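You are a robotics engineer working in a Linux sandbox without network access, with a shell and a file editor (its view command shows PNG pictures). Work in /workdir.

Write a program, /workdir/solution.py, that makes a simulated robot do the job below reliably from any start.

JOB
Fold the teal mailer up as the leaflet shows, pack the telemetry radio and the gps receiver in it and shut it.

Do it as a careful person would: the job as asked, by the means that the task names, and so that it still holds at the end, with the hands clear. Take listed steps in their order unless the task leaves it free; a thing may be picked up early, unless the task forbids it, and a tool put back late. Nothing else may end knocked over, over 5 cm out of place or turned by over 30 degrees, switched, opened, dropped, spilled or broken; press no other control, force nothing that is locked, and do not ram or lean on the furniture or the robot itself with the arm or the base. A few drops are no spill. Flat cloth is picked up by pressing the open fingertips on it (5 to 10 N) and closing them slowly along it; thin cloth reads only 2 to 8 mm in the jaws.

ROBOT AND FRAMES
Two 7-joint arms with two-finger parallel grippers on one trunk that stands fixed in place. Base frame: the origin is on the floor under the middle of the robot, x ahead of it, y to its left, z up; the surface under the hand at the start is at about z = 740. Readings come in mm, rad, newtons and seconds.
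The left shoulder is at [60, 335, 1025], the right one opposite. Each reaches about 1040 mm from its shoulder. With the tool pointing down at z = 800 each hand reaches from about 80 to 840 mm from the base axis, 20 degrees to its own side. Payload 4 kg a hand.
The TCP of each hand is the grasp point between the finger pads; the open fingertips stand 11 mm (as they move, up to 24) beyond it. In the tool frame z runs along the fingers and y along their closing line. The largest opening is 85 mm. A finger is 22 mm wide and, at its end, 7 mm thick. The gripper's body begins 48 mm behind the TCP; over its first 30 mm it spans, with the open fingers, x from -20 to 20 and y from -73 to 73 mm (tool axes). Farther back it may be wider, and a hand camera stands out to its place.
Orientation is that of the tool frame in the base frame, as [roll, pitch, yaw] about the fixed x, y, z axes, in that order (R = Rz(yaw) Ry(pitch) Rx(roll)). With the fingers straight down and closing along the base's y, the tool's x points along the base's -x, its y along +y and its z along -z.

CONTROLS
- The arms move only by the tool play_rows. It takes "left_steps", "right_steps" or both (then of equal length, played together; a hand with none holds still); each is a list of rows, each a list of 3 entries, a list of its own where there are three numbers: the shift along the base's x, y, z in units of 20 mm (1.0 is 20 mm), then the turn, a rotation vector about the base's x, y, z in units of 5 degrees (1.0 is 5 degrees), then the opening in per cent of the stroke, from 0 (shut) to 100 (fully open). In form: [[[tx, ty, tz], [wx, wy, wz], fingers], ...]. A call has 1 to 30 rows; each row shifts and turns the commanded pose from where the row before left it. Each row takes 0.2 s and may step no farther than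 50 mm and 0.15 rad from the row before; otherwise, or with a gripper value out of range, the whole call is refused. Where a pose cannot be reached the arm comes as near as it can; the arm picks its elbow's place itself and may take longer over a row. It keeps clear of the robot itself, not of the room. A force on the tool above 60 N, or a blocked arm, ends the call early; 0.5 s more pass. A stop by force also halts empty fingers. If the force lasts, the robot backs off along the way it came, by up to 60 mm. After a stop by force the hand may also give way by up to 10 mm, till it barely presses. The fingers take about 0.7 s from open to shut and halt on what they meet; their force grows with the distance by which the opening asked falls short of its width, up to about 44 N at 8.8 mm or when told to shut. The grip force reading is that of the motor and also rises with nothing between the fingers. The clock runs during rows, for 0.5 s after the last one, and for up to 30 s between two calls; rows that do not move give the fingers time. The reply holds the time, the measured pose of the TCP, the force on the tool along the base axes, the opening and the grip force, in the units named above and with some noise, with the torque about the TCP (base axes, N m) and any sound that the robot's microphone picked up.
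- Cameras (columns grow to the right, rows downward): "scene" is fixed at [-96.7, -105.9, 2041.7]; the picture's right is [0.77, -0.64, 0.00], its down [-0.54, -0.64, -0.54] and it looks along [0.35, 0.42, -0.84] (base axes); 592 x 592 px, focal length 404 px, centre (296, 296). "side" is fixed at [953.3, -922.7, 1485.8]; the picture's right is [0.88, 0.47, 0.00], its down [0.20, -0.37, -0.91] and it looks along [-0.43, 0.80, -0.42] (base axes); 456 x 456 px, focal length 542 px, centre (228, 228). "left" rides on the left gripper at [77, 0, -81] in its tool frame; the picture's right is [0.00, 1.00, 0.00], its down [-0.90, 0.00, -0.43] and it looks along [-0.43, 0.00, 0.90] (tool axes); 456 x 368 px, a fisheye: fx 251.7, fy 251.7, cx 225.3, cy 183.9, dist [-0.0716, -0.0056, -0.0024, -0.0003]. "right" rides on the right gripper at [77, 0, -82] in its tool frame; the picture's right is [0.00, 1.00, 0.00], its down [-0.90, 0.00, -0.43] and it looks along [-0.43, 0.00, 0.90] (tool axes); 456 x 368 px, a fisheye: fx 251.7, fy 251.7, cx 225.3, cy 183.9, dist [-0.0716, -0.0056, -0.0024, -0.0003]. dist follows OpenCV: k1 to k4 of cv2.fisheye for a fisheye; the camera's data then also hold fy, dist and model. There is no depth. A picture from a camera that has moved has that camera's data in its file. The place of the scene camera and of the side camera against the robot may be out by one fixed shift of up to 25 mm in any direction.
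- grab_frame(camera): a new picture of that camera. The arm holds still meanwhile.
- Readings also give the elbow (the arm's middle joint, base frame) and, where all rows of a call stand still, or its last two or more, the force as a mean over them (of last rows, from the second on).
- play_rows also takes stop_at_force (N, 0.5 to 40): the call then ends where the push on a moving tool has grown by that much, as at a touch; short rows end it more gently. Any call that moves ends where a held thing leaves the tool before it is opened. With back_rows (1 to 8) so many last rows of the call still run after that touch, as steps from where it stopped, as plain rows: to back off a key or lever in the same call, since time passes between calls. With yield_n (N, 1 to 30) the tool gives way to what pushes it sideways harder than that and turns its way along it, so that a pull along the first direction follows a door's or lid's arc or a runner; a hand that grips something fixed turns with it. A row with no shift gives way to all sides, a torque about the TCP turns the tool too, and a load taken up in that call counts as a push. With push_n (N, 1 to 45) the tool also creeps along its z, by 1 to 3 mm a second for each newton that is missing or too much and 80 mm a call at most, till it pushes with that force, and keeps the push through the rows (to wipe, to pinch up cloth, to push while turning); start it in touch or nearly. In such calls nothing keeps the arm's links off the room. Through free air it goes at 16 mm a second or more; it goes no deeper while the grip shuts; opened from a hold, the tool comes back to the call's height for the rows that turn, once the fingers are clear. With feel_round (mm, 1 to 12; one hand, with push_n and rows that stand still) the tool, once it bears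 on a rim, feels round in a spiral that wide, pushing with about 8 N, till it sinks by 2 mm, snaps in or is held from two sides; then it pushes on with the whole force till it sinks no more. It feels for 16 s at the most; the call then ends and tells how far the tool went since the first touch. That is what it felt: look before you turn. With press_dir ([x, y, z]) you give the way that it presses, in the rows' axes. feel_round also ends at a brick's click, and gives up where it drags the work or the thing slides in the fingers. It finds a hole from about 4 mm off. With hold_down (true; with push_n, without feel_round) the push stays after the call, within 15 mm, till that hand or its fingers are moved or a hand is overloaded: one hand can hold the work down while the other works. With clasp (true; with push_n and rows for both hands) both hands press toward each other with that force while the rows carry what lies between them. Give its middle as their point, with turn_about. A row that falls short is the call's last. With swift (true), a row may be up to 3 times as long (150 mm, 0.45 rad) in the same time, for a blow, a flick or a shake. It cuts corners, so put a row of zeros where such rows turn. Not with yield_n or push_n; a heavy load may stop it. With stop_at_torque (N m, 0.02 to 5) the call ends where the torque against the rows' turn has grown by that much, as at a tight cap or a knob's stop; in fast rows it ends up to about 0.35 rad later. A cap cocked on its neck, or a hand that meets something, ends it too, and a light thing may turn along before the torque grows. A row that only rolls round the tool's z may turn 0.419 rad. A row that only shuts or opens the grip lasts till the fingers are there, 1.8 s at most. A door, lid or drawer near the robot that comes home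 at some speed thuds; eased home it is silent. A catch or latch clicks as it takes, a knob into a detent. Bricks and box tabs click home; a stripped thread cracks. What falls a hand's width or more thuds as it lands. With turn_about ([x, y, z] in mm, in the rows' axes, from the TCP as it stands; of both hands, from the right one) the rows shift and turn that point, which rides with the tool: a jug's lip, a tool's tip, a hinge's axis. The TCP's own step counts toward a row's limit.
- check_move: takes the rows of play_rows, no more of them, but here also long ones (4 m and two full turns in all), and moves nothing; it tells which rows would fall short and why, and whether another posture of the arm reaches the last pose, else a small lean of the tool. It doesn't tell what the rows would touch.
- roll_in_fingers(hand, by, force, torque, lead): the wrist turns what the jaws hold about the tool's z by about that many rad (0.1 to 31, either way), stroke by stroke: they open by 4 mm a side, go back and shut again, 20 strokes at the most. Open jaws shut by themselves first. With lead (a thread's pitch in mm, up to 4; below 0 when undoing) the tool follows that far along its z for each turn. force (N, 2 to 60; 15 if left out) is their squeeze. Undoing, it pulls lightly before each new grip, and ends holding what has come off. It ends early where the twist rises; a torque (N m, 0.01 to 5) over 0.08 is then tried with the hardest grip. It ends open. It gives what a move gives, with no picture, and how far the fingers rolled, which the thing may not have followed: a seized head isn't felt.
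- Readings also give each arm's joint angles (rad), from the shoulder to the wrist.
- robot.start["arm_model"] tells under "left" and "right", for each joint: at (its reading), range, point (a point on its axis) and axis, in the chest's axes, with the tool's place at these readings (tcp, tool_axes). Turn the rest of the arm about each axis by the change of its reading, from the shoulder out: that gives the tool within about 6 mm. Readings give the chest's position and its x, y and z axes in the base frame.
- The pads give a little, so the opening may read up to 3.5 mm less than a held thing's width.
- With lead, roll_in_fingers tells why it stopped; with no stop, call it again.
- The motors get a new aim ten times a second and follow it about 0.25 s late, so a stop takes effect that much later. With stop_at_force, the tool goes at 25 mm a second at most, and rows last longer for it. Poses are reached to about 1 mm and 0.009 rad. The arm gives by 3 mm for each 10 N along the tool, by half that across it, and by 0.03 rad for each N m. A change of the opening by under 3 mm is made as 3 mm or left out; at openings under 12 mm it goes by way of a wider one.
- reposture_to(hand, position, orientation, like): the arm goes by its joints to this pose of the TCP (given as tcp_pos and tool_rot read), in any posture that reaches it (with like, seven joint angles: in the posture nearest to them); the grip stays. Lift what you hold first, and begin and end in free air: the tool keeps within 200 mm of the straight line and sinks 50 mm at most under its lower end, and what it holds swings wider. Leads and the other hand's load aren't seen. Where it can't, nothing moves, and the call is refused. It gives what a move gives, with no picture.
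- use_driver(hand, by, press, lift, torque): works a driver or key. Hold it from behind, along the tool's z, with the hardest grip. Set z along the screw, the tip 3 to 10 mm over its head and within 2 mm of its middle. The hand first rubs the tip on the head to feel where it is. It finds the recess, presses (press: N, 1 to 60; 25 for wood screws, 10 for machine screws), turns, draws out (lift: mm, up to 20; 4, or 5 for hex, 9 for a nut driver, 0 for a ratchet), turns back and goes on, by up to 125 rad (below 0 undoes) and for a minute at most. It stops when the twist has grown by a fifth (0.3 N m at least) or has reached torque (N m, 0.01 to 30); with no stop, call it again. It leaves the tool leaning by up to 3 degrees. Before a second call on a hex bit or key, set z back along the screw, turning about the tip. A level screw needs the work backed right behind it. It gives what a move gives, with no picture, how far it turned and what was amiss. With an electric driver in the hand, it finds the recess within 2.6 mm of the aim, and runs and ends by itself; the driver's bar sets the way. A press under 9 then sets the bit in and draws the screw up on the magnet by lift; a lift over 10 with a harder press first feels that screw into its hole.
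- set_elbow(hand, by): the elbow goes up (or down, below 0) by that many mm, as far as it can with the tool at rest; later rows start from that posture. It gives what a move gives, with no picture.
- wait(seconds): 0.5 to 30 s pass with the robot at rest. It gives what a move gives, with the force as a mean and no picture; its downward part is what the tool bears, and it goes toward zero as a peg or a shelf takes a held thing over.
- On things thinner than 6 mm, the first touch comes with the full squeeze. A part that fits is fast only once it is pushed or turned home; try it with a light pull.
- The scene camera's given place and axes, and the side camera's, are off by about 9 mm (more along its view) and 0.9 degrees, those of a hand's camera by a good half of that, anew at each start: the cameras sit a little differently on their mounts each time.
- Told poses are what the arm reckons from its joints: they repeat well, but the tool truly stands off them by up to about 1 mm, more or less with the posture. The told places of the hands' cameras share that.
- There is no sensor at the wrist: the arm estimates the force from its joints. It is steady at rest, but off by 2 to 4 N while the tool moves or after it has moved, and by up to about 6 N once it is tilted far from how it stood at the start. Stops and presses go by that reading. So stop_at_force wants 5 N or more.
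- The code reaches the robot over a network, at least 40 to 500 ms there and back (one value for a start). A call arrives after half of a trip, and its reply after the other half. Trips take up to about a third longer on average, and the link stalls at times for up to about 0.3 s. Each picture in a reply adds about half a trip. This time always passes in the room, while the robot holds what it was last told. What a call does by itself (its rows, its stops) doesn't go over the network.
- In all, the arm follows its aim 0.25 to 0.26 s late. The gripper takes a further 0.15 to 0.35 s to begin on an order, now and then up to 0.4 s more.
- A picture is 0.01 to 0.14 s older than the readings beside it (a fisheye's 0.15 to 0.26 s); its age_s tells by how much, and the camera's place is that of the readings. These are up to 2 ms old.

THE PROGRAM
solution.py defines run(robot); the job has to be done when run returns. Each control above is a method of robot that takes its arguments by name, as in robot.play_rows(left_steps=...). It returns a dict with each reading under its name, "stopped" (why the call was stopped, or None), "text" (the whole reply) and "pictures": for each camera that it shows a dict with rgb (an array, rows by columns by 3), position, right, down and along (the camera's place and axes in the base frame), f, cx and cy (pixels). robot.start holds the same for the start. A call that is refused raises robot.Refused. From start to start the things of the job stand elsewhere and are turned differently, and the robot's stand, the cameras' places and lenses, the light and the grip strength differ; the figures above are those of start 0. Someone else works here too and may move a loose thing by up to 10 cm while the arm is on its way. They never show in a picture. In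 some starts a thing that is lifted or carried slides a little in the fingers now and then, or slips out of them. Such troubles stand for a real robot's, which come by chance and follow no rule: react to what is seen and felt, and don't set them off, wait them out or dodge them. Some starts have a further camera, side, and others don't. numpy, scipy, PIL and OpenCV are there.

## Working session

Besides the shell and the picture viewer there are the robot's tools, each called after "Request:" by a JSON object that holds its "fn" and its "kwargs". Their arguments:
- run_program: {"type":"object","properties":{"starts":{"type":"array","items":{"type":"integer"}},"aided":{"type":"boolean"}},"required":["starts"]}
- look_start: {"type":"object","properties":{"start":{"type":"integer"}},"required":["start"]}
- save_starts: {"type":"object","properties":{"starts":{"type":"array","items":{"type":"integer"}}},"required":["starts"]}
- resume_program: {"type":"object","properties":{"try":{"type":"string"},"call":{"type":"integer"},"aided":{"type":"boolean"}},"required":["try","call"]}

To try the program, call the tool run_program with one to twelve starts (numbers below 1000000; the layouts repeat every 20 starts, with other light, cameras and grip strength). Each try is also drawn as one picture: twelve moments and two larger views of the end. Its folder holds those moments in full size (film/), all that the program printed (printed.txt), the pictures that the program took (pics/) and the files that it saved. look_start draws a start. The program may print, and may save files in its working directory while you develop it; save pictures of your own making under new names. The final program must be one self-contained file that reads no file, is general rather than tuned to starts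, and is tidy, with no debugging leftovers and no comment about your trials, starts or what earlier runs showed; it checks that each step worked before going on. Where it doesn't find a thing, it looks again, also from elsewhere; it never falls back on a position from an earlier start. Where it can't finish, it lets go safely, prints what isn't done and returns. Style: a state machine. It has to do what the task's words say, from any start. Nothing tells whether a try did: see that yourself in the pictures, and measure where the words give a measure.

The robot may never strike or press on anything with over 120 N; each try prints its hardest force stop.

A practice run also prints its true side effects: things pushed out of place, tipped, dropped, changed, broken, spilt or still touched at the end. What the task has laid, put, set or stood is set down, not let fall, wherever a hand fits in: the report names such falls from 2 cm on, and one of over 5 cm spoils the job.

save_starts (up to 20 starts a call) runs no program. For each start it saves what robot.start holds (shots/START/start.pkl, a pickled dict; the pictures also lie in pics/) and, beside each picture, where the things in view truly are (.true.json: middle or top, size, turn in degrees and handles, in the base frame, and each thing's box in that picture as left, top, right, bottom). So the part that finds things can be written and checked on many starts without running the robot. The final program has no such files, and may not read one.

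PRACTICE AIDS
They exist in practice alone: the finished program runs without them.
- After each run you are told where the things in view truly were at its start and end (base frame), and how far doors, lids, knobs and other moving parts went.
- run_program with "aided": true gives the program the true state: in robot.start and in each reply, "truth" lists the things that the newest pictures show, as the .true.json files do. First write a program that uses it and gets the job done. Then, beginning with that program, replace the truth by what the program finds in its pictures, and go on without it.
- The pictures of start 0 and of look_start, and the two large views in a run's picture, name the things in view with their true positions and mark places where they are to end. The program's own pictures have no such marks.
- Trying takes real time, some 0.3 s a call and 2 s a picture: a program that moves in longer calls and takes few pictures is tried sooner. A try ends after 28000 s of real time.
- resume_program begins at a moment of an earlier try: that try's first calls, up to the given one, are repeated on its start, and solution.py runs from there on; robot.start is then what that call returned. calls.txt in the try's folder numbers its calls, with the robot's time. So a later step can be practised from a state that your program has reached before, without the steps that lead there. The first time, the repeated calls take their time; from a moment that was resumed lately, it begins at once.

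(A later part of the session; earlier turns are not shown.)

```bash
cd /workdir; cat src/e_strokes.py; cat src/b_model.py
```

```text
from d_bench import *
# ---------------------------------------------------------------- strokes, in the mailer's frame

Move = namedtuple('Move', 'ways step pause')
POST = eye(vec(0, 10, 20), stance(42, 0, 180), 385)
FRONT = eye(vec(90, 40, 60), stance(32, -40, -125), 330)
CORNER = Way((200, -25, 160), stance(12, 0, -105))
WALL_X, WALL_TOP = 84.5, 61.7


def move(*ways, step=40.0, pause=0.0):
    return Move(list(ways), step, pause)


def standing(x, y, axes, gap=0.0, height=CARD):
    """The pose in which the fingertips' lowest corner rests on a surface."""
    return Way((x, y, height + tip_radius(axes, UP, gap)), axes, gap)


def touching(angles, name, x, y, axes, clear=0.0):
    """The pose in which the shut fingertips touch a panel's underside."""
    point, normal = underside(angles, name, x, y)
    return Way(point + normal * (tip_radius(axes, normal) + clear), axes)


def hooking(angles, name, x, y, axes, gap, clear=0.0):
    """The pose in which the finger nearer to the front wall touches a panel's underside."""
    point, normal = underside(angles, name, x, y)
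    back = axes[:, 1] * np.sign(axes[1, 1])
    stand_off = FINGER_HALF_WIDTH * abs(normal @ axes[:, 0]) + FINGER_THICKNESS / 2 * abs(normal @ back) + clear
    return Way(point + normal * stand_off + back * (gap + FINGER_THICKNESS) / 2, axes, gap)


def pry(hinge, out, length, axes, gap, bite, top):
    """Bear on the cut edge of a flat panel and rise, so that friction lifts it and its crease takes a set."""
    hinge, out = vec(*hinge, tip_radius(axes, UP, gap) - 2.3), vec(*out, 0)

    def edge(angle):
        reach = FINGER_HALF_WIDTH + (length - bite) * cosd(angle)
        return Way(hinge + out * reach + UP * (length - bite / 2 + 2) * sind(angle), axes, gap)

    start, away = Way(hinge + out * (length + 17), axes, gap), edge(top).by(*(bite + 17) * out)
    return [move(start.by(z=90)), move(start.by(z=15), start), move(edge(0), edge(0), step=8),
            move(*map(edge, np.linspace(0, top, 8)[1:]), step=15), move(away.by(z=5), away.by(z=70))]


def lift_tuck():
    return [move(Way((150, 200, 150), stance(), 70))] + pry((0, 217.5), (0, 1), 52.5, stance(), 70, 14, 45) + [
        move(Way((200, 200, 150), stance(), 70))]


def lift_front():
    return pry((-26, -54), (0, -1), 58.5, stance(12), 0, 28, 52)


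def lift_side():
    return pry((151, 0), (1, 0), 60, stance(camera=180), 0, 12, 50)


def fold_back(dwell):
    """Swing the lid up by its raised edge, slide down its back and overbend the back wall.

    The way down is a zigzag, so that friction acts along the creases and does not buckle the lid's.
    """
    axes, x = stance(), -45

    def edge(angle):
        height = CARD / 2 + 213.6 * sind(angle + 4.3) - 16 - angle / 10
        return Way((x, 54 + 207.6 * cosd(angle + 4.3) + FINGER_HALF_WIDTH, max(1, height)), axes)

    def face(angle, radius, aside=0):
        return touching({'back': angle}, 'back', x + aside, 54 + radius, axes)

    over = ((90, 190), (100, 188), (110, 185), (115, 172, 80), (119, 156), (122, 136, 80), (125, 112), (128, 84, 80),
            (135, 46))
    back = (130, 60), (122, 110), (115, 160), (103, 185), (90, 190), (72, 190)
    return [move(Way((150, 200, 150), axes), Way((x, 290, 80), axes)), move(Way((x, 287, 1), axes)),
            move(*map(edge, (0, 3, 6, 10, 15, 20)), step=10), move(*map(edge, (28, 36, 44, 52, 60, 70, 80)), step=16),
            move(*(face(*at) for at in over), step=25), move(face(150, 46), step=5, pause=dwell),
            move(*(face(*at) for at in back), step=25),
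            move(Way((x, 130, 250), axes), Way((220, 60, 250), axes))]


def fold_front(dwell):
    axes, x = stance(12, -90), 35
    low = tip_radius(axes, UP) + 1

    def edge(angle):
        return Way((x, -62.1 - 54.5 * cosd(angle), max(low, 58.5 * sind(angle) - 12.65)), axes)

    def face(angle):
        return touching({'front': angle}, 'front', x, -100, axes)

    return [move(Way((x, -140, 90), axes)), move(Way((x, -140, 40), axes), Way((x, -128, low), axes)),
            move(*map(edge, (14, 25, 40, 55, 70)), *map(face, (85, 100, 115, 130)), step=10),
            move(face(150), step=5, pause=dwell), move(*map(face, (130, 110, 90, 70)), step=15),
            move(Way((x + 60, -110, 120), stance()))]


def fold_ear(angles, end, dwell):
    """Swing the ear of the front or the back wall in, and overbend it."""
    name = end + ' ear', RIGHT

    def face(angle, clear=0.0):
        if end == 'front':
            return touching({**angles, name: angle}, name, 117, -76, stance(8), clear)
        return touching({**angles, name: angle}, name, 120, 73, stance(np.interp(angle, (50, 100), (50, 38)), 10 - angle / 3), clear)

    start, last = face(0, 10), face(60)
    come = [start.by(20, -10, 80)] if end == 'front' else [start.by(120, -40, 110), start.by(60, 10, 50)]
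    leave = Way(last.tip + (30, -10, 80), stance()) if end == 'front' else Way(last.tip + (60, -20, 70), stance(20))
    return [move(*come), move(start),
            move(*map(face, (0, 20, 40, 60, 80, 100, 120, 140, 155, 168)), step=10, pause=dwell),
            move(*map(face, (150, 125, 100, 75, 60)), step=15), move(leave)]


def right_back(angles, top):
    """Push the back wall upright again, by the top of the lid."""
    def face(angle, clear=0.0):
        return touching({'back': angle, 'tuck': 15}, 'tuck', 45, 234, axes, clear)

    axes = stance(30, 0, -110)
    start, last = face(min(angles['back'] - 4, 72), 10), face(76)
    return [move(Way((200, 10, 200), axes), Way((190, start.tip[1], 230), axes), start.by(50, 0, 20)), move(start),
            move(face(80), face(90), face(top + 6), step=12, pause=3), move(last, step=25),
            move(last.by(40, 0, 50), Way((190, 80, 230), axes), Way((200, -30, 170), axes))]


def right_front(angles, top):
    def face(angle, clear=0.0):
        return touching({'front': angle}, 'front', 55, -96, stance(8), clear)

    start, last = face(min(angles['front'] - 6, 70), 8), face(74)
    return [move(start.by(20, 0, 80)), move(start), move(face(80), face(top), step=8, pause=3),
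            move(last, last.by(20, 0, 80), step=20)]


def rolled(outer, curl):
    """The three creases of a side wall, as the top and the inner wall share a curl between them."""
    top = min(curl / 5, 12) + max(0, curl - 140) * 1.95
    return {('outer', RIGHT): outer, ('top', RIGHT): top, ('inner', RIGHT): curl - top}


def roll_side():
    """Raise the side wall by its edge, back it with the outer finger and curl it over with the inner one."""
    def across(lean):
        return vec(cosd(lean), 0, -sind(lean))

    def edge(outer, bite=7):
        axes = stance(34)
        point = underside(rolled(outer, 20), ('inner', RIGHT), 211 - bite, 0)[0]
        tip = point + axes[:, 2] * min(14 + outer / 2, 20) + across(34) * 8
        return Way((tip[0], 0, max(tip[2], tip_radius(axes, UP) + 1)), axes)

    def inner_finger(outer, curl, lean, radius):
        point, normal = underside(rolled(outer, curl), ('inner', RIGHT), 154.2 + radius, 0)
        return point + normal * FINGER_THICKNESS / 2 * abs(normal @ across(lean))

    def pushing(outer, curl, lean, gap, radius):
        tip = inner_finger(outer, curl, lean, radius) + across(lean) * (gap + FINGER_THICKNESS) / 2
        return Way(tip, stance(lean), gap)

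    def pinching(curl, height, radius=43):
        lean = 30.0
        for _ in range(4):
            inner, outer = inner_finger(90, curl, lean, radius), vec(89.7 + 3.6 * cosd(lean), 0, height)
            lean = np.degrees(np.arctan2(inner[2] - outer[2], outer[0] - inner[0]))
        return Way((inner + outer) / 2, stance(lean), np.linalg.norm(outer - inner) - FINGER_THICKNESS)

    start = edge(0, -12)
    rising = ((52, 30, 28, 0, 38), (62, 36, 28, 20, 36), (68, 40, 28, 45, 36), (72, 42, 28, 72, 36),
              (76, 45, 42, 72, 38), (82, 50, 54, 72, 40))
    curling = (75, 31), (90, 33), (105, 33), (120, 31), (135, 29), (148, 27, 41), (160, 25, 40), (170, 23, 39)
    return [move(start.by(10, 0, 120)), move(start.by(5, 0, 20), start),
            move(*map(edge, (0, 5, 10, 20, 30, 40)), step=10),
            move(*(pushing(*at) for at in rising), pinching(60, 28), step=6),
            move(*(pinching(*at) for at in curling), step=5)]


SADDLE = Way((WALL_X, 25, 31), stance(43, -90), 16)


def straddle_wall():
    """Squeeze the doubled wall, then lean over till the palm lies on its top."""
    shut = Way((WALL_X, 0, 22), stance(10, -90))
    return [move(*[shut] * 5), move(*[shut.by(gap=16)] * 2), move(SADDLE), move(SADDLE.by(z=-17), step=3)]


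def seat_wall(depth):
    """Under the palm's load, squeeze the tabs past their slots and let them slide back in."""
    down = SADDLE.by(z=-depth)
    return [move(down, down, step=3), move(*[down.by(gap=0)] * 3), move(*[down] * 3)]


def leave_wall():
    return [move(SADDLE.by(z=-33), step=2, pause=2),
            move(SADDLE.by(z=-5), SADDLE.by(z=-5, gap=30), Way((WALL_X, 5, 95), stance(20, -90), 30), step=20)]


def pinch_wall():
    over = Way((WALL_X, -5, 32), stance(12, -90), 30)
    return [move(over.by(0, -10, 68)), move(over, over.by(gap=0), over.by(z=-3, gap=0), step=25)]


def wall_corner(lean, x=89.5):
    """Fingertips on the front end of a finished wall, with the wrist leant away from the lid."""
    return standing(x, -32, stance(lean, -85), height=WALL_TOP)


UPRIGHT = 89.5
WING_AXES = stance(72, 0, 180)


def wing_hook(angle, clear=0.0):
    return hooking({'back': UPRIGHT, ('wing', RIGHT): angle}, ('wing', RIGHT), 110, 158, WING_AXES, 62, clear)


def fold_wing(dwell):
    """Swing the wing forward and pinch it flat against the lid."""
    start, pinch = wing_hook(-35, 6), Way((47, 53, 106), WING_AXES)
    return [move(start.by(70, 5, 20)), move(start),
            move(*(wing_hook(angle) for angle in range(0, 141, 20)), step=10),
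            move(*[pinch.by(2, -3, gap=24)] * 2, *[pinch] * 3, step=10, pause=dwell)]


def leave_wing():
    return [move(Way((49, 49, 106), WING_AXES, 30), *(wing_hook(angle) for angle in (140, 115, 90, 70)), step=15),
            move(Way((200, 50, 150), WING_AXES, 62))]


TUCK_AXES = stance(12, 0, 180)


def tuck_hook(angle, x, gap=60, clear=0.0, lid=0.0):
    return hooking({'back': UPRIGHT, 'lid': lid, 'tuck': angle}, 'tuck', x, 254, TUCK_AXES, gap, clear)


def fold_tuck(dwell):
    start, last = tuck_hook(0, 28, clear=8), tuck_hook(40, 28)
    return [move(Way((180, 0, 200), stance(20, 0, -135), 60), Way((130, 100, 260), TUCK_AXES, 60), start.by(z=45)),
            move(start), move(*(tuck_hook(a, 28) for a in (20, 40, 60, 80, 100, 112)), step=10, pause=dwell),
            move(*(tuck_hook(a, 28) for a in (90, 65, 40)), last.by(z=40), step=15),
            move(Way((190, -20, 240), stance(20, 0, -150), 60))]


def lid_axes(lean):
    return turn((1, 0, 0), lean) @ TUCK_AXES


def lower_lid(lid, tuck):
    """Hold the tuck flap bent under the lid between the fingers, and lead it in behind the front wall."""
    def wedge(lid, tuck, lean):
        axes, bent = lid_axes(lean), {'back': UPRIGHT, 'lid': lid, 'tuck': tuck}
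        back = axes[:, 1] * np.sign(axes[1, 1])
        flap = underside(bent, 'tuck', 30, 255.5)[0]
        point, normal = underside(bent, 'lid', 30, 150)
        gap = (point - flap) @ normal / (back @ normal)
        return Way(flap + back * gap / 2, axes, gap)

    def hook(share):
        """The lid leans forward as soon as the flap is pushed, and the finger goes along with it."""
        return tuck_hook(tuck + share * (100 - tuck), 30, 60 - 15 * share, lid=20 + (lid - 20) * (1 - share) ** 2)

    start = tuck_hook(tuck, 30, clear=7, lid=lid)
    arc = ((22, 112, -3), (25, 120, -1), (30, 121, 4), (40, 121, 10), (50, 121, 16), (56, 121, 19), (61, 121, 22),
           (66, 118, 23))
    return [move(Way((170, 50, 230), stance(35, 0, 180), 60), start.by(z=30)), move(start),
            move(*map(hook, (0, 0.15, 0.3, 0.5, 0.75, 1)), *(wedge(*at) for at in arc), step=8)]


def sink_lid():
    """With the tuck flap started, open the fingers and push the lid on down with the rear one."""
    def top(lid, lean, along, gap):
        axes = lid_axes(lean)
        point = underside({'back': UPRIGHT, 'lid': lid}, 'lid', 30, 113 + along)[0]
        return Way(point - axes[:, 1] * np.sign(axes[1, 1]) * gap / 2, axes, gap)

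    last = top(90, 12, 76, 64)
    return [move(*[top(69, 20, 72, 44)] * 2, step=8),
            move(top(75, 12, 76, 50), top(80, 12, 76, 58), top(85, 12, 76, 64), last, step=6, pause=1),
            move(last.by(z=80))]


def lift_lid(lid, tuck):
    """Get a finger under a tuck flap that has come down outside the front wall, and overbend the lid backward."""
    axes = stance(45, -90)

    def under(angle, clear=0.0):
        end = underside({'back': UPRIGHT, 'lid': angle, 'tuck': tuck - 5}, 'tuck', 30, 270)[0]
        return Way(end + axes[:, 2] * 20 + axes[:, 0] * (FINGER_HALF_WIDTH + clear), axes)

    start, last = under(lid, 12), under(15, 12)
    return [move(Way((150, -120, 160), stance(15, -70)), start.by(0, -30, 10)), move(start),
            move(*map(under, np.linspace(lid, -28, 9)), step=12, pause=4),
            move(under(-15), under(0), last, last.by(0, -40, 0), step=20), move(Way((180, -60, 190), stance(15, -50)))]
from a_base import *
# ---------------------------------------------------------------- the mailer's shape

CARD = 2.7
Panel = namedtuple('Panel', 'parent hinge axis outline')


def cut_blank():
    """The panels as they lie flat, each with the crease that joins it to its parent."""
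    def whole(*half):
        return np.array(list(half) + [(-x, y) for x, y in reversed(half)], float)

    panels = {
        'floor': Panel(None, None, None, whole((88.3, -54), (88.3, 54))),
        'front': Panel('floor', (0, -54), (-1, 0, 0),
                       whole((4.5, -102.5), (10, -108), (10.5, -112.5), (85, -112.5), (85, -54))),
        'back': Panel('floor', (0, 54), (1, 0, 0), whole((85, 54), (85, 113))),
        'lid': Panel('back', (0, 113), (1, 0, 0), whole((77, 113), (77, 217.5))),
        'tuck': Panel('lid', (0, 217.5), (1, 0, 0), whole((72, 217.5), (72, 252), (67, 264), (54, 270))),
    }
    for side in HAND:
        for name, parent, outline in (
                ('front ear', 'front', [(85, -110.3), (110, -109), (134.2, -95), (134.2, -58), (85, -57)]),
                ('back ear', 'back', [(85, 57), (134.2, 58), (134.2, 95), (110, 109), (85, 110.3)]),
                ('outer', 'floor', [(88.3, -55), (147.3, -55), (147.3, 55), (88.3, 55)]),
                ('top', ('outer', side), [(147.3, -52), (154.2, -52), (154.2, 52), (147.3, 52)]),
                ('inner', ('top', side), [(154.2, -50), (211, -47), (211, 47), (154.2, 50)]),
                ('wing', 'lid', [(77, 115.3), (94, 121.5), (109, 133), (120, 147.5), (127, 163), (127, 193.5), (77, 211)])):
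            outline = np.array(outline, float) * (side, 1)
            panels[name, side] = Panel(parent, (outline[0, 0], 0), (0, -side, 0), outline)
    return panels


PANELS = cut_blank()


def lineage(name):
    return [name] + lineage(PANELS[name].parent) if name else []


def fold(angles):
    """For each panel, the turn and the shift that take it from the flat blank to its folded place."""
    frames = {'floor': (np.eye(3), np.zeros(3))}
    for name, panel in PANELS.items():
        if panel.parent:
            axes, origin = frames[panel.parent]
            spin, hinge = turn(panel.axis, angles.get(name, 0.0)), vec(*panel.hinge, CARD / 2)
            frames[name] = axes @ spin, origin + axes @ (hinge - spin @ hinge)
    return frames


def underside(angles, name, x, y):
    """A point of the face that lay on the table, and that face's outward normal."""
    axes, origin = fold(angles)[name]
    return axes @ vec(x, y, 0) + origin, -axes[:, 2]


def rim_samples(outline, spacing=5.0):
    """Points round a panel on both of its faces, each with a second one a little farther along."""
    pairs = []
    for a, b in zip(outline, np.roll(outline, -1, axis=0)):
        count = int(np.ceil(np.linalg.norm(b - a) / spacing))
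        for point in a + np.outer((np.arange(count) + 0.5) / count, b - a):
            pairs += [[(*point, z), (*(point + unit(b - a)), z)] for z in (0, CARD)]
    return np.array(pairs)


def face_samples(outline, spacing=24.0):
    grid, contour = spacing * (np.arange(-12, 12) + 0.5), outline.astype(np.float32)
    points = [(x, y, CARD / 2) for x in grid for y in grid if cv2.pointPolygonTest(contour, (x, y), False) > 0]
    return np.reshape(points, (-1, 3))


def hull_samples(outline, spacing=10.0):
    points = [a + (b - a) * k for a, b in zip(outline, np.roll(outline, -1, axis=0))
              for k in np.linspace(0, 1, int(np.ceil(np.linalg.norm(b - a) / spacing)), endpoint=False)]
    return np.array([[(*p, z) for p in points] for z in (0, CARD)])


RIMS = {name: rim_samples(panel.outline) for name, panel in PANELS.items()}
FACES = {name: face_samples(panel.outline) for name, panel in PANELS.items()}
HULLS = {name: hull_samples(panel.outline) for name, panel in PANELS.items()}
PLATES = {name: hull_samples(panel.outline, 30.0).mean(axis=0) for name, panel in PANELS.items()}


class Shape(namedtuple('Shape', 'pose angles')):
    """The mailer as it stands: its pose on the bench and the angles of its creases."""

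    def points(self, samples, names=PANELS):
        frames = fold(self.angles)
        return [placed(samples[name] @ frames[name][0].T + frames[name][1], self.pose) for name in names]

    def bent(self, angles):
        return Shape(self.pose, {**self.angles, **angles})

    def angle(self, name):
        return self.angles.get(name, 0.0)
```

```bash
cd /workdir; cat src/a_base.py; ls runs | tail -12; ./summ2 051
```

```text
"""Fold the teal mailer, pack the telemetry radio and the gps receiver in it, and shut it.

Lengths are in mm and angles in degrees. The bench frame has its origin on the table's plane under
the robot, x to the right, y ahead and z up. The mailer's frame has its origin under the middle of
its floor and y toward the lid. Strokes are written for the right side and mirrored for the left.
"""
import itertools
import re
from collections import Counter, namedtuple

import cv2
import numpy as np
from scipy import ndimage
from scipy.spatial.transform import Rotation

RIGHT, LEFT = 1, -1
HAND = {RIGHT: 'right', LEFT: 'left'}
UP = np.array([0.0, 0.0, 1.0])
BENCH_AXES = np.array([[0.0, 1.0, 0.0], [-1.0, 0.0, 0.0], [0.0, 0.0, 1.0]])
BENCH_ORIGIN = np.array([0.0, 0.0, 740.0])
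STROKE = 85.0
FINGER_HALF_WIDTH, FINGER_THICKNESS = 11.0, 7.2


class Trouble(Exception):
    """A step did not go as it should; the state machine looks again and decides what to do."""


# ---------------------------------------------------------------- geometry

def vec(*parts):
    return np.array(parts, float)


def unit(v):
    return np.asarray(v, float) / np.linalg.norm(v)


def sind(a):
    return np.sin(np.radians(a))


def cosd(a):
    return np.cos(np.radians(a))


def heading(v):
    return np.degrees(np.arctan2(v[1], v[0]))


def wrap(a):
    return (a + 180.0) % 360.0 - 180.0


def turn(axis, angle):
    x, y, z = unit(axis)
    cross = np.array([[0, -z, y], [z, 0, -x], [-y, x, 0]])
    return np.eye(3) + sind(angle) * cross + (1 - cosd(angle)) * cross @ cross


def stance(lean=0.0, toward=0.0, camera=-90.0):
    """Tool axes: fingers down and the camera at that heading, then the wrist leant toward a heading."""
    down = np.array([[cosd(camera), sind(camera), 0], [sind(camera), -cosd(camera), 0], [0, 0, -1]])
    return turn((-sind(toward), cosd(toward), 0), lean) @ down


def tip_reach(gap):
    """How far the fingertips stand beyond the TCP at this opening."""
    return np.sqrt(57.49 ** 2 - (gap / 2 - 5.7) ** 2) - 33.0


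def tip_radius(axes, direction, gap=0.0):
    """How far the fingertips' corners stand out from their middle along a direction."""
    return (FINGER_HALF_WIDTH * abs(direction @ axes[:, 0])
            + (gap / 2 + FINGER_THICKNESS) * abs(direction @ axes[:, 1]))


class Way(namedtuple('Way', 'tip axes gap')):
    """A pose of a hand: the point between its fingertips, its axes and its opening."""

    def __new__(cls, tip, axes, gap=0.0):
        return super().__new__(cls, np.asarray(tip, float), axes, float(gap))

    def by(self, x=0.0, y=0.0, z=0.0, gap=None):
        return Way(self.tip + (x, y, z), self.axes, self.gap if gap is None else gap)

    def on(self, side):
        flip = vec(side, 1, 1)
        return Way(self.tip * flip, flip[:, None] * self.axes * vec(1, side, 1), self.gap)

    def placed(self, pose):
        spin = turn(UP, pose[2])
        return Way(spin @ self.tip + (pose[0], pose[1], 0), spin @ self.axes, self.gap)

    @property
    def tcp(self):
        return self.tip - self.axes[:, 2] * tip_reach(self.gap)


def placed(points, pose):
    """Points of a frame with this pose (x, y, heading), in the frame around it."""
    points = np.asarray(points, float)
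    n = points.shape[-1]
    return points @ turn(UP, pose[2])[:n, :n].T + vec(pose[0], pose[1], 0)[:n]


def inverse(pose):
    return vec(*placed(-np.asarray(pose[:2], float), (0, 0, -pose[2])), -pose[2])


# ---------------------------------------------------------------- the arms

class Arms:
    """Turns hand poses in the bench frame into rows, and keeps track of what was last asked."""

    def __init__(self, robot):
        self.robot = robot
        self.state = robot.start
        self.heard = ''
        self.aim = {}
        for side in HAND:
            self.aim[side] = self.measured(side)

    def measured(self, side):
        name = HAND[side]
        axes = BENCH_AXES.T @ Rotation.from_euler('xyz', self.state[name + '_tool_rot']).as_matrix()
        tcp = (self.state[name + '_tcp_pos'] - BENCH_ORIGIN) @ BENCH_AXES
        gap = float(np.clip(self.width(side), 0, STROKE))
        return Way(tcp + axes[:, 2] * tip_reach(gap), axes, gap)

    def width(self, side):
        return self.state[HAND[side] + '_width']

    def force(self, side):
        return np.asarray(self.state[HAND[side] + '_contact_force']) @ BENCH_AXES

    def settle(self, side):
        """Take the measured pose for the commanded one: right in free air and after a stop."""
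        now, gap = self.measured(side), self.aim[side].gap
        self.aim[side] = Way(now.tcp + now.axes[:, 2] * tip_reach(gap), now.axes, gap)

    def call(self, control, **arguments):
        try:
            self.state = getattr(self.robot, control)(**arguments)
        except self.robot.Refused as refusal:
            raise Trouble(f'{control} is refused: {refusal}') from refusal
        self.heard += ' '.join(re.findall(r'heard: (.*)', self.state['text'])) + ' '

    def wait(self, seconds):
        self.call('wait', seconds=seconds)

    @staticmethod
    def rows(start, path, step):
        """For each row: its entries, the pose that it ends in and the number of its waypoint."""
        out = []
        for number, way in enumerate(path):
            shift = way.tcp - start.tcp
            twist = Rotation.from_matrix(way.axes @ start.axes.T).as_rotvec()
            count = int(max(1, np.ceil(np.linalg.norm(shift) / step), np.ceil(np.linalg.norm(twist) / 0.13)))
            marks = np.round(np.outer(np.arange(count + 1) / count, shift), 1)
            for k in range(1, count + 1):
                axes = Rotation.from_rotvec(twist * k / count).as_matrix() @ start.axes
                end = Way(start.tcp + marks[k] + axes[:, 2] * tip_reach(way.gap), axes, way.gap)
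                row = [(BENCH_AXES @ (marks[k] - marks[k - 1]) / 20).tolist(),
                       (BENCH_AXES @ np.degrees(twist) / count / 5).tolist(),
                       float(np.clip(100 * way.gap / STROKE, 0, 100))]
                out.append((row, end, number))
            start = out[-1][1]
        return out

    def play(self, paths, step=40.0, free=False, carrying=False, touch=None):
        """Move one hand or both through waypoints. Returns False where a touch or a loss ended it."""
        paths = {side: list(path) for side, path in paths.items()}
        options = {'stop_at_force': touch} if touch else {}
        for _ in range(40):
            plans = {side: self.rows(self.aim[side], path, step) for side, path in paths.items()}
            longest = max(len(plan) for plan in plans.values())
            count = min(longest, 30)
            for plan in plans.values():
                row, end, number = plan[-1]
                plan += [([[0, 0, 0], [0, 0, 0], row[2]], end, number)] * (longest - len(plan))
            steps = {HAND[side] + '_steps': [p[0] for p in plan[:count]] for side, plan in plans.items()}
            self.call('play_rows', **steps, **options)
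            text, stopped = self.state['text'], self.state['stopped']
            broke_off = re.search(r'stopped in row (\d+)', text)
            done = int(broke_off.group(1)) - 1 if stopped and broke_off else count
            for side, plan in plans.items():
                self.aim[side] = plan[min(done, count - 1)][1]
                paths[side] = paths[side][plan[min(done, longest - 1)][2]:]
                if stopped or 'out of reach' in text:
                    self.settle(side)
            if stopped:
                self.bear_down_again([side for side in HAND if side not in paths])
            if 'held thing left' in text:
                if carrying:
                    return False
            elif stopped and touch:
                return False
            elif stopped or 'out of reach' in text:
                raise Trouble(str(stopped or 'a pose is out of reach'))
            elif count == longest:
                for side in paths if free else ():
                    self.settle(side)
                return True
        raise Trouble('a move does not come to its end')

    def bear_down_again(self, sides):
        """A stop also takes the load off a hand that was holding the work down."""
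        for side in sides:
            aim = self.aim[side]
            if self.measured(side).tip[2] - aim.tip[2] > 4 and self.force(side)[2] < 9:
                self.settle(side)
                self.play({side: [aim] * 2}, step=4)

    def reposture(self, side, way, joints):
        """Go by the joints into the posture nearest to the given one."""
        turned = Rotation.from_matrix(BENCH_AXES @ way.axes).as_euler('xyz')
        self.call('reposture_to', hand=HAND[side], position=(BENCH_AXES @ way.tcp + BENCH_ORIGIN).tolist(),
                  orientation=turned.tolist(), like=list(joints))
        self.settle(side)

    def joints(self, side):
        return np.asarray(self.state[HAND[side] + '_joint angles'])

    def picture(self, side):
        return self.robot.grab_frame(camera=HAND[side])['pictures'][HAND[side]]


def eye(target, axes, distance, gap=STROKE):
    """The hand's pose from which its camera sees a point well clear of the fingers."""
    return Way(target + axes @ (vec(-77, 0, 81 + tip_reach(gap)) - distance * unit((-0.2, 0, 1))), axes, gap)
047_start11
048_start11
049_start5
050_start5
051_start102
051_start111
051_start114
051_start115
051_start116
051_start117
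051_start118
051_start119
== 051_start102:  4 slide;
final 847s B=91 F=89 LBE=89 LFE=89 LI=89 LID=91 LO=89 LT=90 LW=100 RBE=89 RFE=89 RI=90 RO=89 RT=88 RW=103 T=88
== 051_start111:  4 slide;
final 925s B=91 F=89 LBE=89 LFE=89 LI=90 LID=91 LO=89 LT=88 LW=101 RBE=89 RFE=89 RI=88 RO=89 RT=91 RW=103 T=88
== 051_start114:  2 park telemetry radio; 3 slide;
final 800s B=91 F=89 LBE=89 LFE=89 LI=91 LID=91 LO=89 LT=88 LW=100 RBE=89 RFE=89 RI=88 RO=89 RT=90 RW=103 T=88
== 051_start115:  2 park telemetry radio; 4 slide;
final 916s B=91 F=89 LBE=89 LFE=89 LI=91 LID=91 LO=89 LT=87 LW=100 RBE=89 RFE=89 RI=89 RO=89 RT=90 RW=103 T=88
== 051_start116:  6 roll wall left; 7 slide;
final 876s B=81 F=80 LBE=90 LFE=1 LI=27 LID=3 LO=0 LT=4 LW=0 RBE=-4 RFE=-6 RI=19 RO=0 RT=0 RW=-7 T=19
== 051_start117:  2 bend front; 2 shut lid; 8 slide;
  look pose(-4.3,507.7,-4.8) err(2.0,1.4,-2.6) LID=1/88? T=54/91? cpu1.0
  TROUBLE Trouble('the mailer is not seen where and as it should be')
  look pose(-4.3,507.7,-4.8) err(2.0,1.4,-2.6) LID=1/88? T=54/91? cpu1.0
  TROUBLE Trouble('the mailer is not seen where and as it should be')
final 1112s B=91 F=89 LBE=89 LFE=89 LI=92 LID=91 LO=89 LT=87 LW=101 RBE=89 RFE=89 RI=88 RO=89 RT=91 RW=103 T=88
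== 051_start118:  4 slide;
final 804s B=91 F=89 LBE=89 LFE=89 LI=90 LID=91 LO=89 LT=88 LW=100 RBE=89 RFE=89 RI=87 RO=89 RT=91 RW=103 T=88
== 051_start119:  2 bend front; 3 park telemetry radio; 3 slide;
final 967s B=91 F=89 LBE=89 LFE=89 LI=90 LID=91 LO=89 LT=88 LW=101 RBE=89 RFE=89 RI=88 RO=89 RT=90 RW=103 T=88
```

```bash
cd /workdir; cat lf; cat dv; ./lf 051_start116 '#14' '#260' 260 | head -60; ls dev
```

```text
#!/bin/bash
# lf run from_pattern to_pattern [cols]
sed -n "/$2/,/$3/p" /workdir/runs/$1*/log.txt | cut -c1-${4:-150}
#!/bin/bash
# writes a dev solution.py with the given keyword arguments; a snapshot of src is taken so edits do not disturb a run
cat > /workdir/solution.py <<X
import sys; sys.path.insert(0,'/workdir/dev')
from wrap import *
def run(robot): dev_run(robot,$1)
X
__pycache__
clr.py
dry.py
dry2.py
ed.py
evali.py
evalv.py
geo.py
h1.py
show.py
st.py
vt.py
wrap.py
xlib.py
```

```bash
cd /workdir; cut -c1-230 runs/051_start116/log.txt | sed -n 1,90p; cat dev/wrap.py
```

```text
  survey pose(51.2,566.0,-61.6) err(-0.1,-0.6,0.1)  gps(308,458,0) err(0,0,0) z8 t0 tel(-222,730,-113) err(3,0,8) z8 t0 lid -1 (-100,420,0) wall (0,505,0)
#27 34s slide (-44,506,-62)
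  look pose(-44.2,507.8,-62.6) err(-0.0,0.2,0.1)  cpu0.3
#37 66s slide (0,480,0)
  look pose(-23.3,494.1,-29.1) err(-0.3,0.2,-0.0)  cpu0.3
#46 82s slide (0,480,0)
  look pose(-1.6,480.4,-4.0) err(0.3,0.0,0.1)  cpu0.3
#56 99s slide (-100,420,0)
  look pose(-104.2,420.0,-1.0) err(0.1,0.3,0.0)  cpu0.3
#66 116s bend tuck 
  look pose(-104.7,418.8,-0.6) err(0.3,0.5,0.0) T=16/17? cpu0.3
#82 146s raise lid 
    #96 r(141,-23,12) F(-1,1,-1) w43.3  stopped in row 4 (right hand): the held thing left the tool
  look pose(-104.1,418.1,-0.4) err(-0.1,0.9,-0.0) B=83/83 LID=4/3 T=18/18 cpu1.3
#100 194s slide (0,505,0)
  look pose(1.8,507.7,0.6) err(0.1,0.0,0.0)  cpu1.3
#109 213s bend front 
  look pose(0.2,514.7,-1.1) err(0.1,0.3,0.1) F=12/13? cpu1.4
#123 244s raise front 
  look pose(-1.1,518.2,-2.7) err(-0.1,0.2,-0.0) F=84/83? cpu1.4
#139 283s bend inner right 
  look pose(-1.7,518.6,-2.8) err(-0.1,-0.0,0.1) RI=20/19 cpu1.4
#153 312s bend inner left 
  look pose(-2.1,519.1,-2.7) err(-0.1,0.1,0.1) LI=19/20 cpu1.4
#167 340s fold ears left 
  look pose(7.1,536.8,-17.4) err(0.3,-0.2,0.0) F=84/83? B=68/70 LFE=95/14 LBE=93/95 cpu2.3
#191 397s slide (0,505,0)
  look pose(-2.3,512.7,-3.8) err(-0.3,-0.1,0.1) LFE=95/1 cpu1.3
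#200 416s slide (0,505,0)
  look pose(-1.2,507.9,-1.5) err(-0.2,-0.1,0.0) LFE=95/1 cpu1.3
#209 434s right walls left 
  look pose(-0.9,508.7,-1.4) err(0.3,0.5,0.0) F=81/80? B=83/83 LID=5/3 LFE=95/1 cpu1.4
#224 470s roll wall left 
  look pose(-0.3,509.2,-1.4) err(0.7,0.2,0.1) LFE=95/1 LO=9/0? LT=-4/3 LI=8/25 cpu1.5
#257 550s roll wall left 
  look pose(-1.1,509.8,-1.6) err(-0.1,0.0,0.0) LFE=95/1 LO=7/0? LT=-4/3 LI=13/26 cpu1.4
#290 635s roll wall left 
  look pose(-0.6,510.3,-1.6) err(0.6,-0.1,0.1) LFE=95/1 LO=6/0? LT=-4/3 LI=17/27 cpu1.5
#323 715s roll wall left 
  look pose(-0.8,510.2,-1.5) err(1.0,0.2,0.0) LFE=95/1 LO=8/0? LT=-4/3 LI=11/27 cpu1.5
#356 805s roll wall left 
  look pose(-1.2,510.2,-1.6) err(0.6,-0.0,0.0) LFE=95/1 LO=4/0? LT=-4/4 LI=26/27 cpu1.4
#389 876s roll wall left 
final 876s B=81 F=80 LBE=90 LFE=1 LI=27 LID=3 LO=0 LT=4 LW=0 RBE=-4 RFE=-6 RI=19 RO=0 RT=0 RW=-7 T=19
"""dev wrapper: logs estimates against truth, saves views and job states"""
import sys,pickle,os,time,copy,traceback; sys.path[:0]=['/workdir/dev','/workdir/src']
from vt import *
import f_job; from f_job import *
SHORT={'front':'F','back':'B','lid':'LID','tuck':'T'}
for s,S in((1,'R'),(-1,'L')): SHORT.update({(a,s):S+b for a,b in(('front ear','FE'),('back ear','BE'),('outer','O'),('top','T'),('inner','I'),('wing','W'))})
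def ii(v): return '('+','.join('%d'%round(a) for a in v)+')'
def f1(v): return '('+','.join('%.1f'%a for a in v)+')'
class Proxy:
    def __init__(s,robot,f):
        s.r=robot; s.f=f; s.n=0; s.start=robot.start; s.Refused=robot.Refused; s.T={}; s.last={}; s.job=None; s.truth(robot.start); s.verbose=False; s.t=0
    def truth(s,r):
        t=things(r.get('truth'))
        if t: s.last=t; s.T.update(t)
    def __getattr__(s,name):
        def call(**k):
            s.n+=1; r=getattr(s.r,name)(**k); s.truth(r); s.t=r.get('time_s',s.t)
            extra=[l.replace('; the commanded pose is now the measured one','').replace('the force on the tool changed by as much as was asked','touch').split('; the commanded')[0][:150] for l in r['text'].split('\n') if l and not l.startswith(('time_s','left_','right_','chest','left joints','right joints','head pan','stops so far'))]
            if name!='grab_frame' and (extra or s.verbose and s.job.performing):
                J=s.job; out=[]
                for sd in HAND:
                    if HAND[sd]+'_steps' in k or extra and 'heard' not in extra[0] and J.arms.aim[sd].tip[2]<70:
                        old=J.arms.state; J.arms.state=r; w=J.arms.measured(sd); F=J.arms.force(sd); J.arms.state=old
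                        pose=J.shape.pose if J.shape else (0,0,0)
                        out.append('%s%s F%s w%.1f'%(HAND[sd][0],ii(w.placed(inverse(pose)).tip),ii(F),w.gap))
                print('    #%d'%s.n,*out,s.changes() if s.verbose else '',*extra,file=s.f,flush=True)
            return r
        return call
    def changes(s):
        A=fix_truth(s.last,s.T)[1]; old=s.__dict__.setdefault('shown',{}); ch={k:v for k,v in A.items() if abs(v-old.get(k,0))>2}; old.update(ch)
        p=fix_truth(s.last,s.T)[0]; d=None if p is None else placed(p[:2],inverse(s.job.shape.pose))
        return ' '.join('%s=%d'%(SHORT[k],v) for k,v in ch.items())+('' if p is None else ' |%d,%d,%d'%tuple(np.round([*d,wrap(p[2]-s.job.shape.pose[2])])))
def true_items(T):
    out={}
    for kind in(RADIO,GPS):
        t=T.get(kind.name)
        if t:
            c=bench(t['centre']); out[kind]=(c,wrap(t['yaw']+90),t['tilt'])
    return out
class DevJob(Job):
    performing=False
    def log(s,*a): print(*a,file=s.px.f,flush=True)
    def view(s,side):
        pic=s.arms.picture(side); s.shots.append(dict(pic=pic,side=side,n=s.px.n,state=s.state,truth=dict(s.px.last),T=dict(s.px.T),mount=s.mounts[side].copy(),shape=s.shape,worked=dict(s.worked),way=s.arms.aim[side]))
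        return View(pic,side,s.mounts[side])
    def perform(s,side,moves,afresh=True):
        k=s.cfg.get('split',{}).get(s.state[0])
        if k and s.px.verbose:
            moves=[Move(m.ways[i:i+k],m.step,m.pause*(i+k>=len(m.ways))) for m in moves for i in range(0,len(m.ways),k)]
        s.performing=True; Job.perform(s,side,moves,afresh); s.performing=False
    def compare(s,names):
        tp,A,fresh=fix_truth(s.px.last,s.px.T)
        names=[k for k in PANELS if k in names or (k in fresh and abs(A[k]-s.shape.angle(k))>(5 if k in('back','lid','front') else 10))]
        return 'pose%s'%f1(s.shape.pose)+('' if tp is None else ' err%s'%f1((*(s.shape.pose-tp)[:2],wrap(s.shape.pose[2]-tp[2]))))+' '+' '.join('%s=%d%s'%(SHORT[k],s.shape.angle(k),('/%d' if k in fresh else '/%d?')%A[k] if k in A else '') for k in names)
    def look(s,hopeful=True):
        w=list(s.worked); t=time.process_time()
        try: Job.look(s,hopeful)
        finally: s.log('  look',s.compare(w),'cpu%.1f'%(time.process_time()-t))
    def items_line(s):
        T=true_items(s.px.T); out=[]
        for k,it in s.items.items():
            out.append(k.name[:3]+ii(it.pose))
            if k in s.packed: out.append('in'+ii((*placed(it.pose[:2],inverse(s.shape.pose)),wrap(it.pose[2]-s.shape.pose[2]))))
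            if k in T:
                c=placed((18.0*(k==RADIO),0),it.pose); out.append('err%s z%d t%d'%(ii((*(c-T[k][0][:2]),(wrap(2*(it.pose[2]-T[k][1]))/2)*(k==RADIO))),T[k][0][2],T[k][2]))
        return ' '.join(out)
    def survey(s):
        Job.survey(s); s.log('  survey',s.compare([]),s.items_line(),'lid',s.lid_side,ii(s.lid_pose),'wall',ii(s.wall_pose))
    def pick(s,kind,*a):
        r=Job.pick(s,kind,*a); s.log('  picked cam%d lean%d w%.1f'%(*r,s.arms.width(a[0])),s.items_line()); return r
    def pack(s,k): Job.pack(s,k); s.log('  packed',s.items_line())
    def park(s,k): Job.park(s,k); s.log('  parked',s.items_line())
    def recover(s):
        s.log('  TROUBLE',repr(sys.exc_info()[1])[:200]); Job.recover(s)
    def decide(s):
        r=Job.decide(s)
        keep={k:v for k,v in s.__dict__.items() if k not in('arms','px','shots','views','cfg','saved')}
        s.saved[s.px.n]=pickle.dumps(dict(job={**keep,'state':r},aim=s.arms.aim,T=s.px.T))
        s.log('#%d %ds'%(s.px.n,s.px.t),describe(r) if r else 'END', ii(s.legs[0]) if r==('slide',) else '')
        s.px.verbose=bool(r) and r[0] in s.cfg.get('verbose',())
        if r and (r[0] in s.cfg.get('stop',()) or describe(r) in s.cfg.get('stop',())): return None
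        return r
def dev_run(robot,**cfg):
    f=open('log.txt','w'); px=Proxy(robot,f); J=DevJob(px); J.px=px; px.job=J; J.shots=[]; J.cfg=cfg; J.saved={}
    if cfg.get('resume'):
        cand=cfg['resume'] if isinstance(cfg['resume'],list) else [cfg['resume']]
        def when(c): return [float(l.split()[1]) for l in open(glob.glob(f'/workdir/runs/{c[0]}*/calls.txt')[0]) if l.split()[0]==str(c[1])][0]
        folder,n=min(cand,key=lambda c:abs(when(c)-robot.start['time_s'])); old=pickle.load(open(glob.glob(f'/workdir/runs/{folder}*/states.pkl')[0],'rb')); d=pickle.loads(old[n]); J.saved={k:v for k,v in old.items() if k<=n}
        J.__dict__.update({k:v for k,v in d['job'].items() if k!='performing'}); J.arms.aim=d['aim']; px.T={**d['T'],**px.T}; px.n=n; J.log('resumed',n,J.state)
        if 'left_tcp_pos' not in J.arms.state: J.arms.wait(0.5)
        px.verbose=J.state[0] in cfg.get('verbose',())
        if cfg.get('hook'): cfg['hook'](J)
    try: J.run()
    except Exception: J.log(traceback.format_exc())
    finally:
        J.log('final %ds'%px.t,' '.join('%s=%d'%(SHORT[k],v) for k,v in sorted(true_angles(px.T).items(),key=lambda a:SHORT[a[0]])))
        pickle.dump(J.shots,open('shots.pkl','wb')); pickle.dump(J.saved,open('states.pkl','wb'))
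```

```bash
cd /workdir; ./dv "verbose=('fold_ears',),split={'fold_ears':2},resume=[('051_start116',167)],stop=('slide','right_walls','roll_wall')"; cat dev/show.py; sed -n 165,192p runs/051_start116/calls.txt
```

```text
"""show.py run n1 n2 ...: views (by call number, nearest) with the fitted/true outline"""
import sys; sys.path.insert(0,'/workdir/dev')
from wrap import *
def load(run): return pickle.load(open((glob.glob(f'/workdir/runs/{run}/shots.pkl') or glob.glob(f'/workdir/runs/{run}*/shots.pkl'))[0],'rb'))
def tshape(s):
    p,A,_=fix_truth(s['truth'],s['T']); return None if p is None else Shape(p,A)
def draw(s,shape=None,k=1.5,crop=None):
    v=View(s['pic'],s['side'],s['mount']); im=cv2.resize(s['pic']['rgb'][...,::-1].copy(),None,fx=k,fy=k,interpolation=cv2.INTER_CUBIC)
    if shape is not None:
        for h in shape.points(HULLS): cv2.polylines(im,[np.round(((v.project(h[0])+.5)*k-.5)*8).astype(np.int32)],True,(0,0,255),1,cv2.LINE_AA,3)
    cv2.putText(im,'#%d %s'%(s['n'],HAND[s['side']]),(5,20),0,.6,(255,0,255),2)
    return im
def tile(ims,cols):
    ims=ims+[np.zeros_like(ims[0])]*(-len(ims)%cols); return np.vstack([np.hstack(ims[i:i+cols]) for i in range(0,len(ims),cols)])
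if __name__=='__main__':
    S=load(sys.argv[1]); ims=[]; k=float(os.environ.get('K',1.3))
    for a in sys.argv[2:]:
        s=min(S,key=lambda s:abs(s['n']-int(a))); ims.append(draw(s,tshape(s) if os.environ.get('T') else None,k))
    cv2.imwrite('/workdir/v/a.png',tile(ims,2 if len(ims)<5 else 3))
165 340.6 s play_rows
166 340.7 s grab_frame
167 340.9 s grab_frame
168 347.1 s play_rows
169 347.9 s play_rows
170 349.2 s play_rows
171 351.0 s play_rows
172 352.4 s play_rows
173 356.8 s play_rows
174 357.9 s play_rows
175 362.7 s play_rows
176 367.3 s wait
177 369.6 s play_rows
178 371.1 s play_rows
179 372.3 s play_rows
180 374.3 s play_rows
181 378.1 s play_rows
182 382.7 s wait
183 384.5 s play_rows
184 385.8 s play_rows
185 388.6 s play_rows
186 392.4 s play_rows
187 394.6 s play_rows
188 394.7 s grab_frame
189 397.5 s play_rows
190 397.6 s grab_frame
191 397.8 s grab_frame
192 404.3 s play_rows
```

Request:
{"fn": "resume_program", "kwargs": {"try": "051_start116", "call": 167, "aided": true}}

```text
start 116: the program ran to its end; ended at 405 s after 36 calls; force stops 0; side effects: none; picture: runs/052_start116/film.png
truly, at the start (base frame, mm): teal mailer middle [566.0, -51.0, 741.0], turned -152.0 degrees; telemetry radio middle [714.0, 232.0, 748.0], turned 149.0 degrees; teal mailer inside top [568.0, -55.0, 743.0], turned -152.0 degrees; gps receiver middle [458.0, -308.0, 748.0], turned -27.0 degrees; teal mailer right back ear middle [510.0, -175.0, 741.0], turned to 0.0 degrees (shut 90.0, open 0.0); teal mailer right lid wing middle [558.0, -244.0, 741.0], turned to 0.0 degrees (shut 90.0, open 0.0); teal mailer front wall middle [527.0, 22.0, 741.0], turned to 0.0 degrees (shut 90.0, open 0.0); teal mailer left front ear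 middle [623.0, 73.0, 741.0], turned to -0.0 degrees (shut 90.0, open 0.0); teal mailer right outer wall middle [462.0, -107.0, 741.0], turned to -0.0 degrees (shut 90.0, open 0.0); teal mailer right wall top middle [434.0, -123.0, 741.0], turned to 0.0 degrees (shut 90.0, open 0.0); teal mailer right inner wall middle [405.0, -138.0, 741.0], turned to 0.0 degrees (shut 90.0, open 0.0); teal mailer back wall middle [606.0, -125.0, 741.0], turned to -0.0 degrees (shut 90.0, open 0.0); teal mailer lid middle [645.0, -197.0, 741.0], turned to -0.0 degrees (shut 90.0, open 0.0); teal mailer right front ear middle [432.0, -31.0, 741.0], turned to -0.0 degrees (shut 90.0, open 0.0); teal mailer left outer wall middle [670.0, 5.0, 741.0], turned to -0.0 degrees (shut 90.0, open 0.0); teal mailer tuck flap middle [682.0, -265.0, 741.0], turned to -0.0 degrees (shut 90.0, open 0.0)
truly, at the end (base frame, mm): teal mailer middle [521.0, 1.0, 741.0], turned -94.0 degrees; telemetry radio middle [714.0, 232.0, 748.0], turned 149.0 degrees; teal mailer inside top [525.0, 1.0, 743.0], turned -94.0 degrees; gps receiver middle [458.0, -308.0, 748.0], turned -27.0 degrees; teal mailer right lid wing middle [609.0, -104.0, 846.0], turned to 0.2 degrees (shut 90.0, open 0.0); teal mailer left lid wing middle [624.0, 93.0, 846.0], turned to 0.1 degrees (shut 90.0, open 0.0); teal mailer tuck flap middle [635.0, -7.0, 920.0], turned to 18.7 degrees (shut 90.0, open 0.0); teal mailer left inner wall middle [535.0, 182.0, 751.0], turned to 20.1 degrees (shut 90.0, open 0.0); teal mailer right inner wall middle [508.0, -179.0, 751.0], turned to 19.5 degrees (shut 90.0, open 0.0); teal mailer right back ear middle [580.0, -112.0, 767.0], turned to -4.2 degrees (shut 90.0, open 0.0); teal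 mailer left back ear middle [571.0, 82.0, 777.0], turned to 91.9 degrees (shut 90.0, open 0.0); teal mailer left front ear middle [487.0, 87.0, 776.0], turned to 96.2 degrees (shut 90.0, open 0.0); teal mailer left wall top middle [533.0, 152.0, 742.0], turned to 0.0 degrees (shut 90.0, open 0.0); teal mailer right wall top middle [510.0, -149.0, 742.0], turned to 0.0 degrees (shut 90.0, open 0.0); teal mailer right front ear middle [448.0, -102.0, 767.0], turned to -7.0 degrees (shut 90.0, open 0.0); teal mailer lid middle [616.0, -6.0, 845.0], turned to 2.7 degrees (shut 90.0, open 0.0)
truly, parts that move: teal mailer right back ear turns from 90 (shut) to 0 (open) degrees: 0 at the start, -16.9 to 0.1 on the way, -4.2 at the end; teal mailer right lid wing turns from 90 (shut) to 0 (open) degrees: 0 at the start, 0 to 0.2 on the way, 0.2 at the end; teal mailer front wall turns from 90 (shut) to 0 (open) degrees: 0 at the start, 0 to 143.4 on the way, 71.9 at the end; teal mailer left front ear turns from 90 (shut) to 0 (open) degrees: -0 at the start, -19.3 to 166.2 on the way, 96.2 at the end; teal mailer right outer wall turns from 90 (shut) to 0 (open) degrees: -0 at the start, -0.1 to 0.6 on the way, 0 at the end; teal mailer right wall top turns from 90 (shut) to 0 (open) degrees: 0 at the start, 0 to 14.4 on the way, 0 at the end; teal mailer right inner wall turns from 90 (shut) to 0 (open) degrees: 0 at the start, 0 to 47.5 on the way, 19.5 at the end; teal mailer back wall turns from 90 (shut) to 0 (open) degrees: -0 at the start, -0 to 143.9 on the way, 67.1 at the end
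The mailer is folded, packed and shut.
```

```bash
cd /workdir; cut -c1-200 runs/052_start116/log.txt; python3 dev/show.py 051_start116 166 167 189 191
```

```text
resumed 167 ('fold_ears', -1)
    #168 r(56,-9,67) F(0,0,-1) w0.0 RBE=-4 F=83 LFE=-7 RI=19 B=76 LID=2 RFE=-7 T=18 LI=20 LBE=-4 |0,0,0
    #173 l(-180,91,64) F(0,-3,-1) w0.0  |0,0,0
    #174 l(-121,81,14) F(-1,0,-2) w0.0  |0,0,0
    #175 l(-124,60,20) F(0,-1,-4) w0.0 B=83 LBE=14 |0,0,0
    #176 l(-114,36,26) F(-2,-1,-3) w0.0 B=87 LBE=52 |0,0,0
    #177 l(-88,24,29) F(-2,-2,-4) w0.0 LBE=96 |0,0,0
    #178 l(-66,30,28) F(-2,-2,-2) w0.0 B=76 LBE=136 |0,0,0
    #179 l(-54,43,24) F(-1,-2,-3) w0.0 B=67 LBE=159 |0,0,0
    #180  |0,0,0
    #181 l(-73,25,29) F(-1,-2,-1) w0.0 LBE=116 |0,0,0
    #182 l(-104,29,28) F(0,-3,-2) w0.0 LBE=92 |0,0,0
    #183 l(-113,35,26) F(0,-2,-3) w0.0  |0,0,0
    #184 l(-173,15,96) F(0,-2,-2) w0.0  |0,0,0
    #185 l(-137,-88,102) F(1,-1,-3) w0.0  |0,0,0
    #186 l(-118,-79,21) F(0,-1,-2) w0.0  |0,0,0
    #187 l(-121,-60,23) F(0,-3,-1) w0.0 F=89 LFE=12 |0,0,0
    #188 l(-116,-35,25) F(-5,-4,0) w0.0 F=93 LFE=45 |0,3,-2
    #189 l(-91,-23,26) F(-2,-1,-1) w0.0 LFE=111 |0,3,-2
    #190 l(-71,-25,27) F(-1,0,0) w0.0 F=78 LFE=141 |0,3,-2
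    #191 l(-57,-37,26) F(2,1,-1) w0.0 F=72 LFE=166 |0,3,-2
    #192  |0,3,-2
    #193 l(-79,-23,26) F(0,0,-2) w0.0 LFE=122 |0,3,-2
    #194 l(-105,-29,25) F(0,-3,-2) w0.0 LFE=96 |0,3,-2
    #195 l(-113,-35,25) F(0,-2,-2) w0.0  |0,3,-2
    #196 l(-143,-45,104) F(2,-1,-1) w0.0  |0,3,-2
    #199 l(-192,-29,256) F(1,-2,-2) w85.0  |1,2,-2
  look pose(-1.3,521.7,-4.3) err(0.1,0.3,0.1) F=72/71? B=66/67 LFE=97/96 LBE=94/91 cpu2.5
#203 405s right walls left 
final 405s B=67 F=71 LBE=91 LFE=96 LI=20 LID=2 LO=0 LT=0 LW=0 RBE=-4 RFE=-7 RI=19 RO=0 RT=0 RW=0 T=18
```

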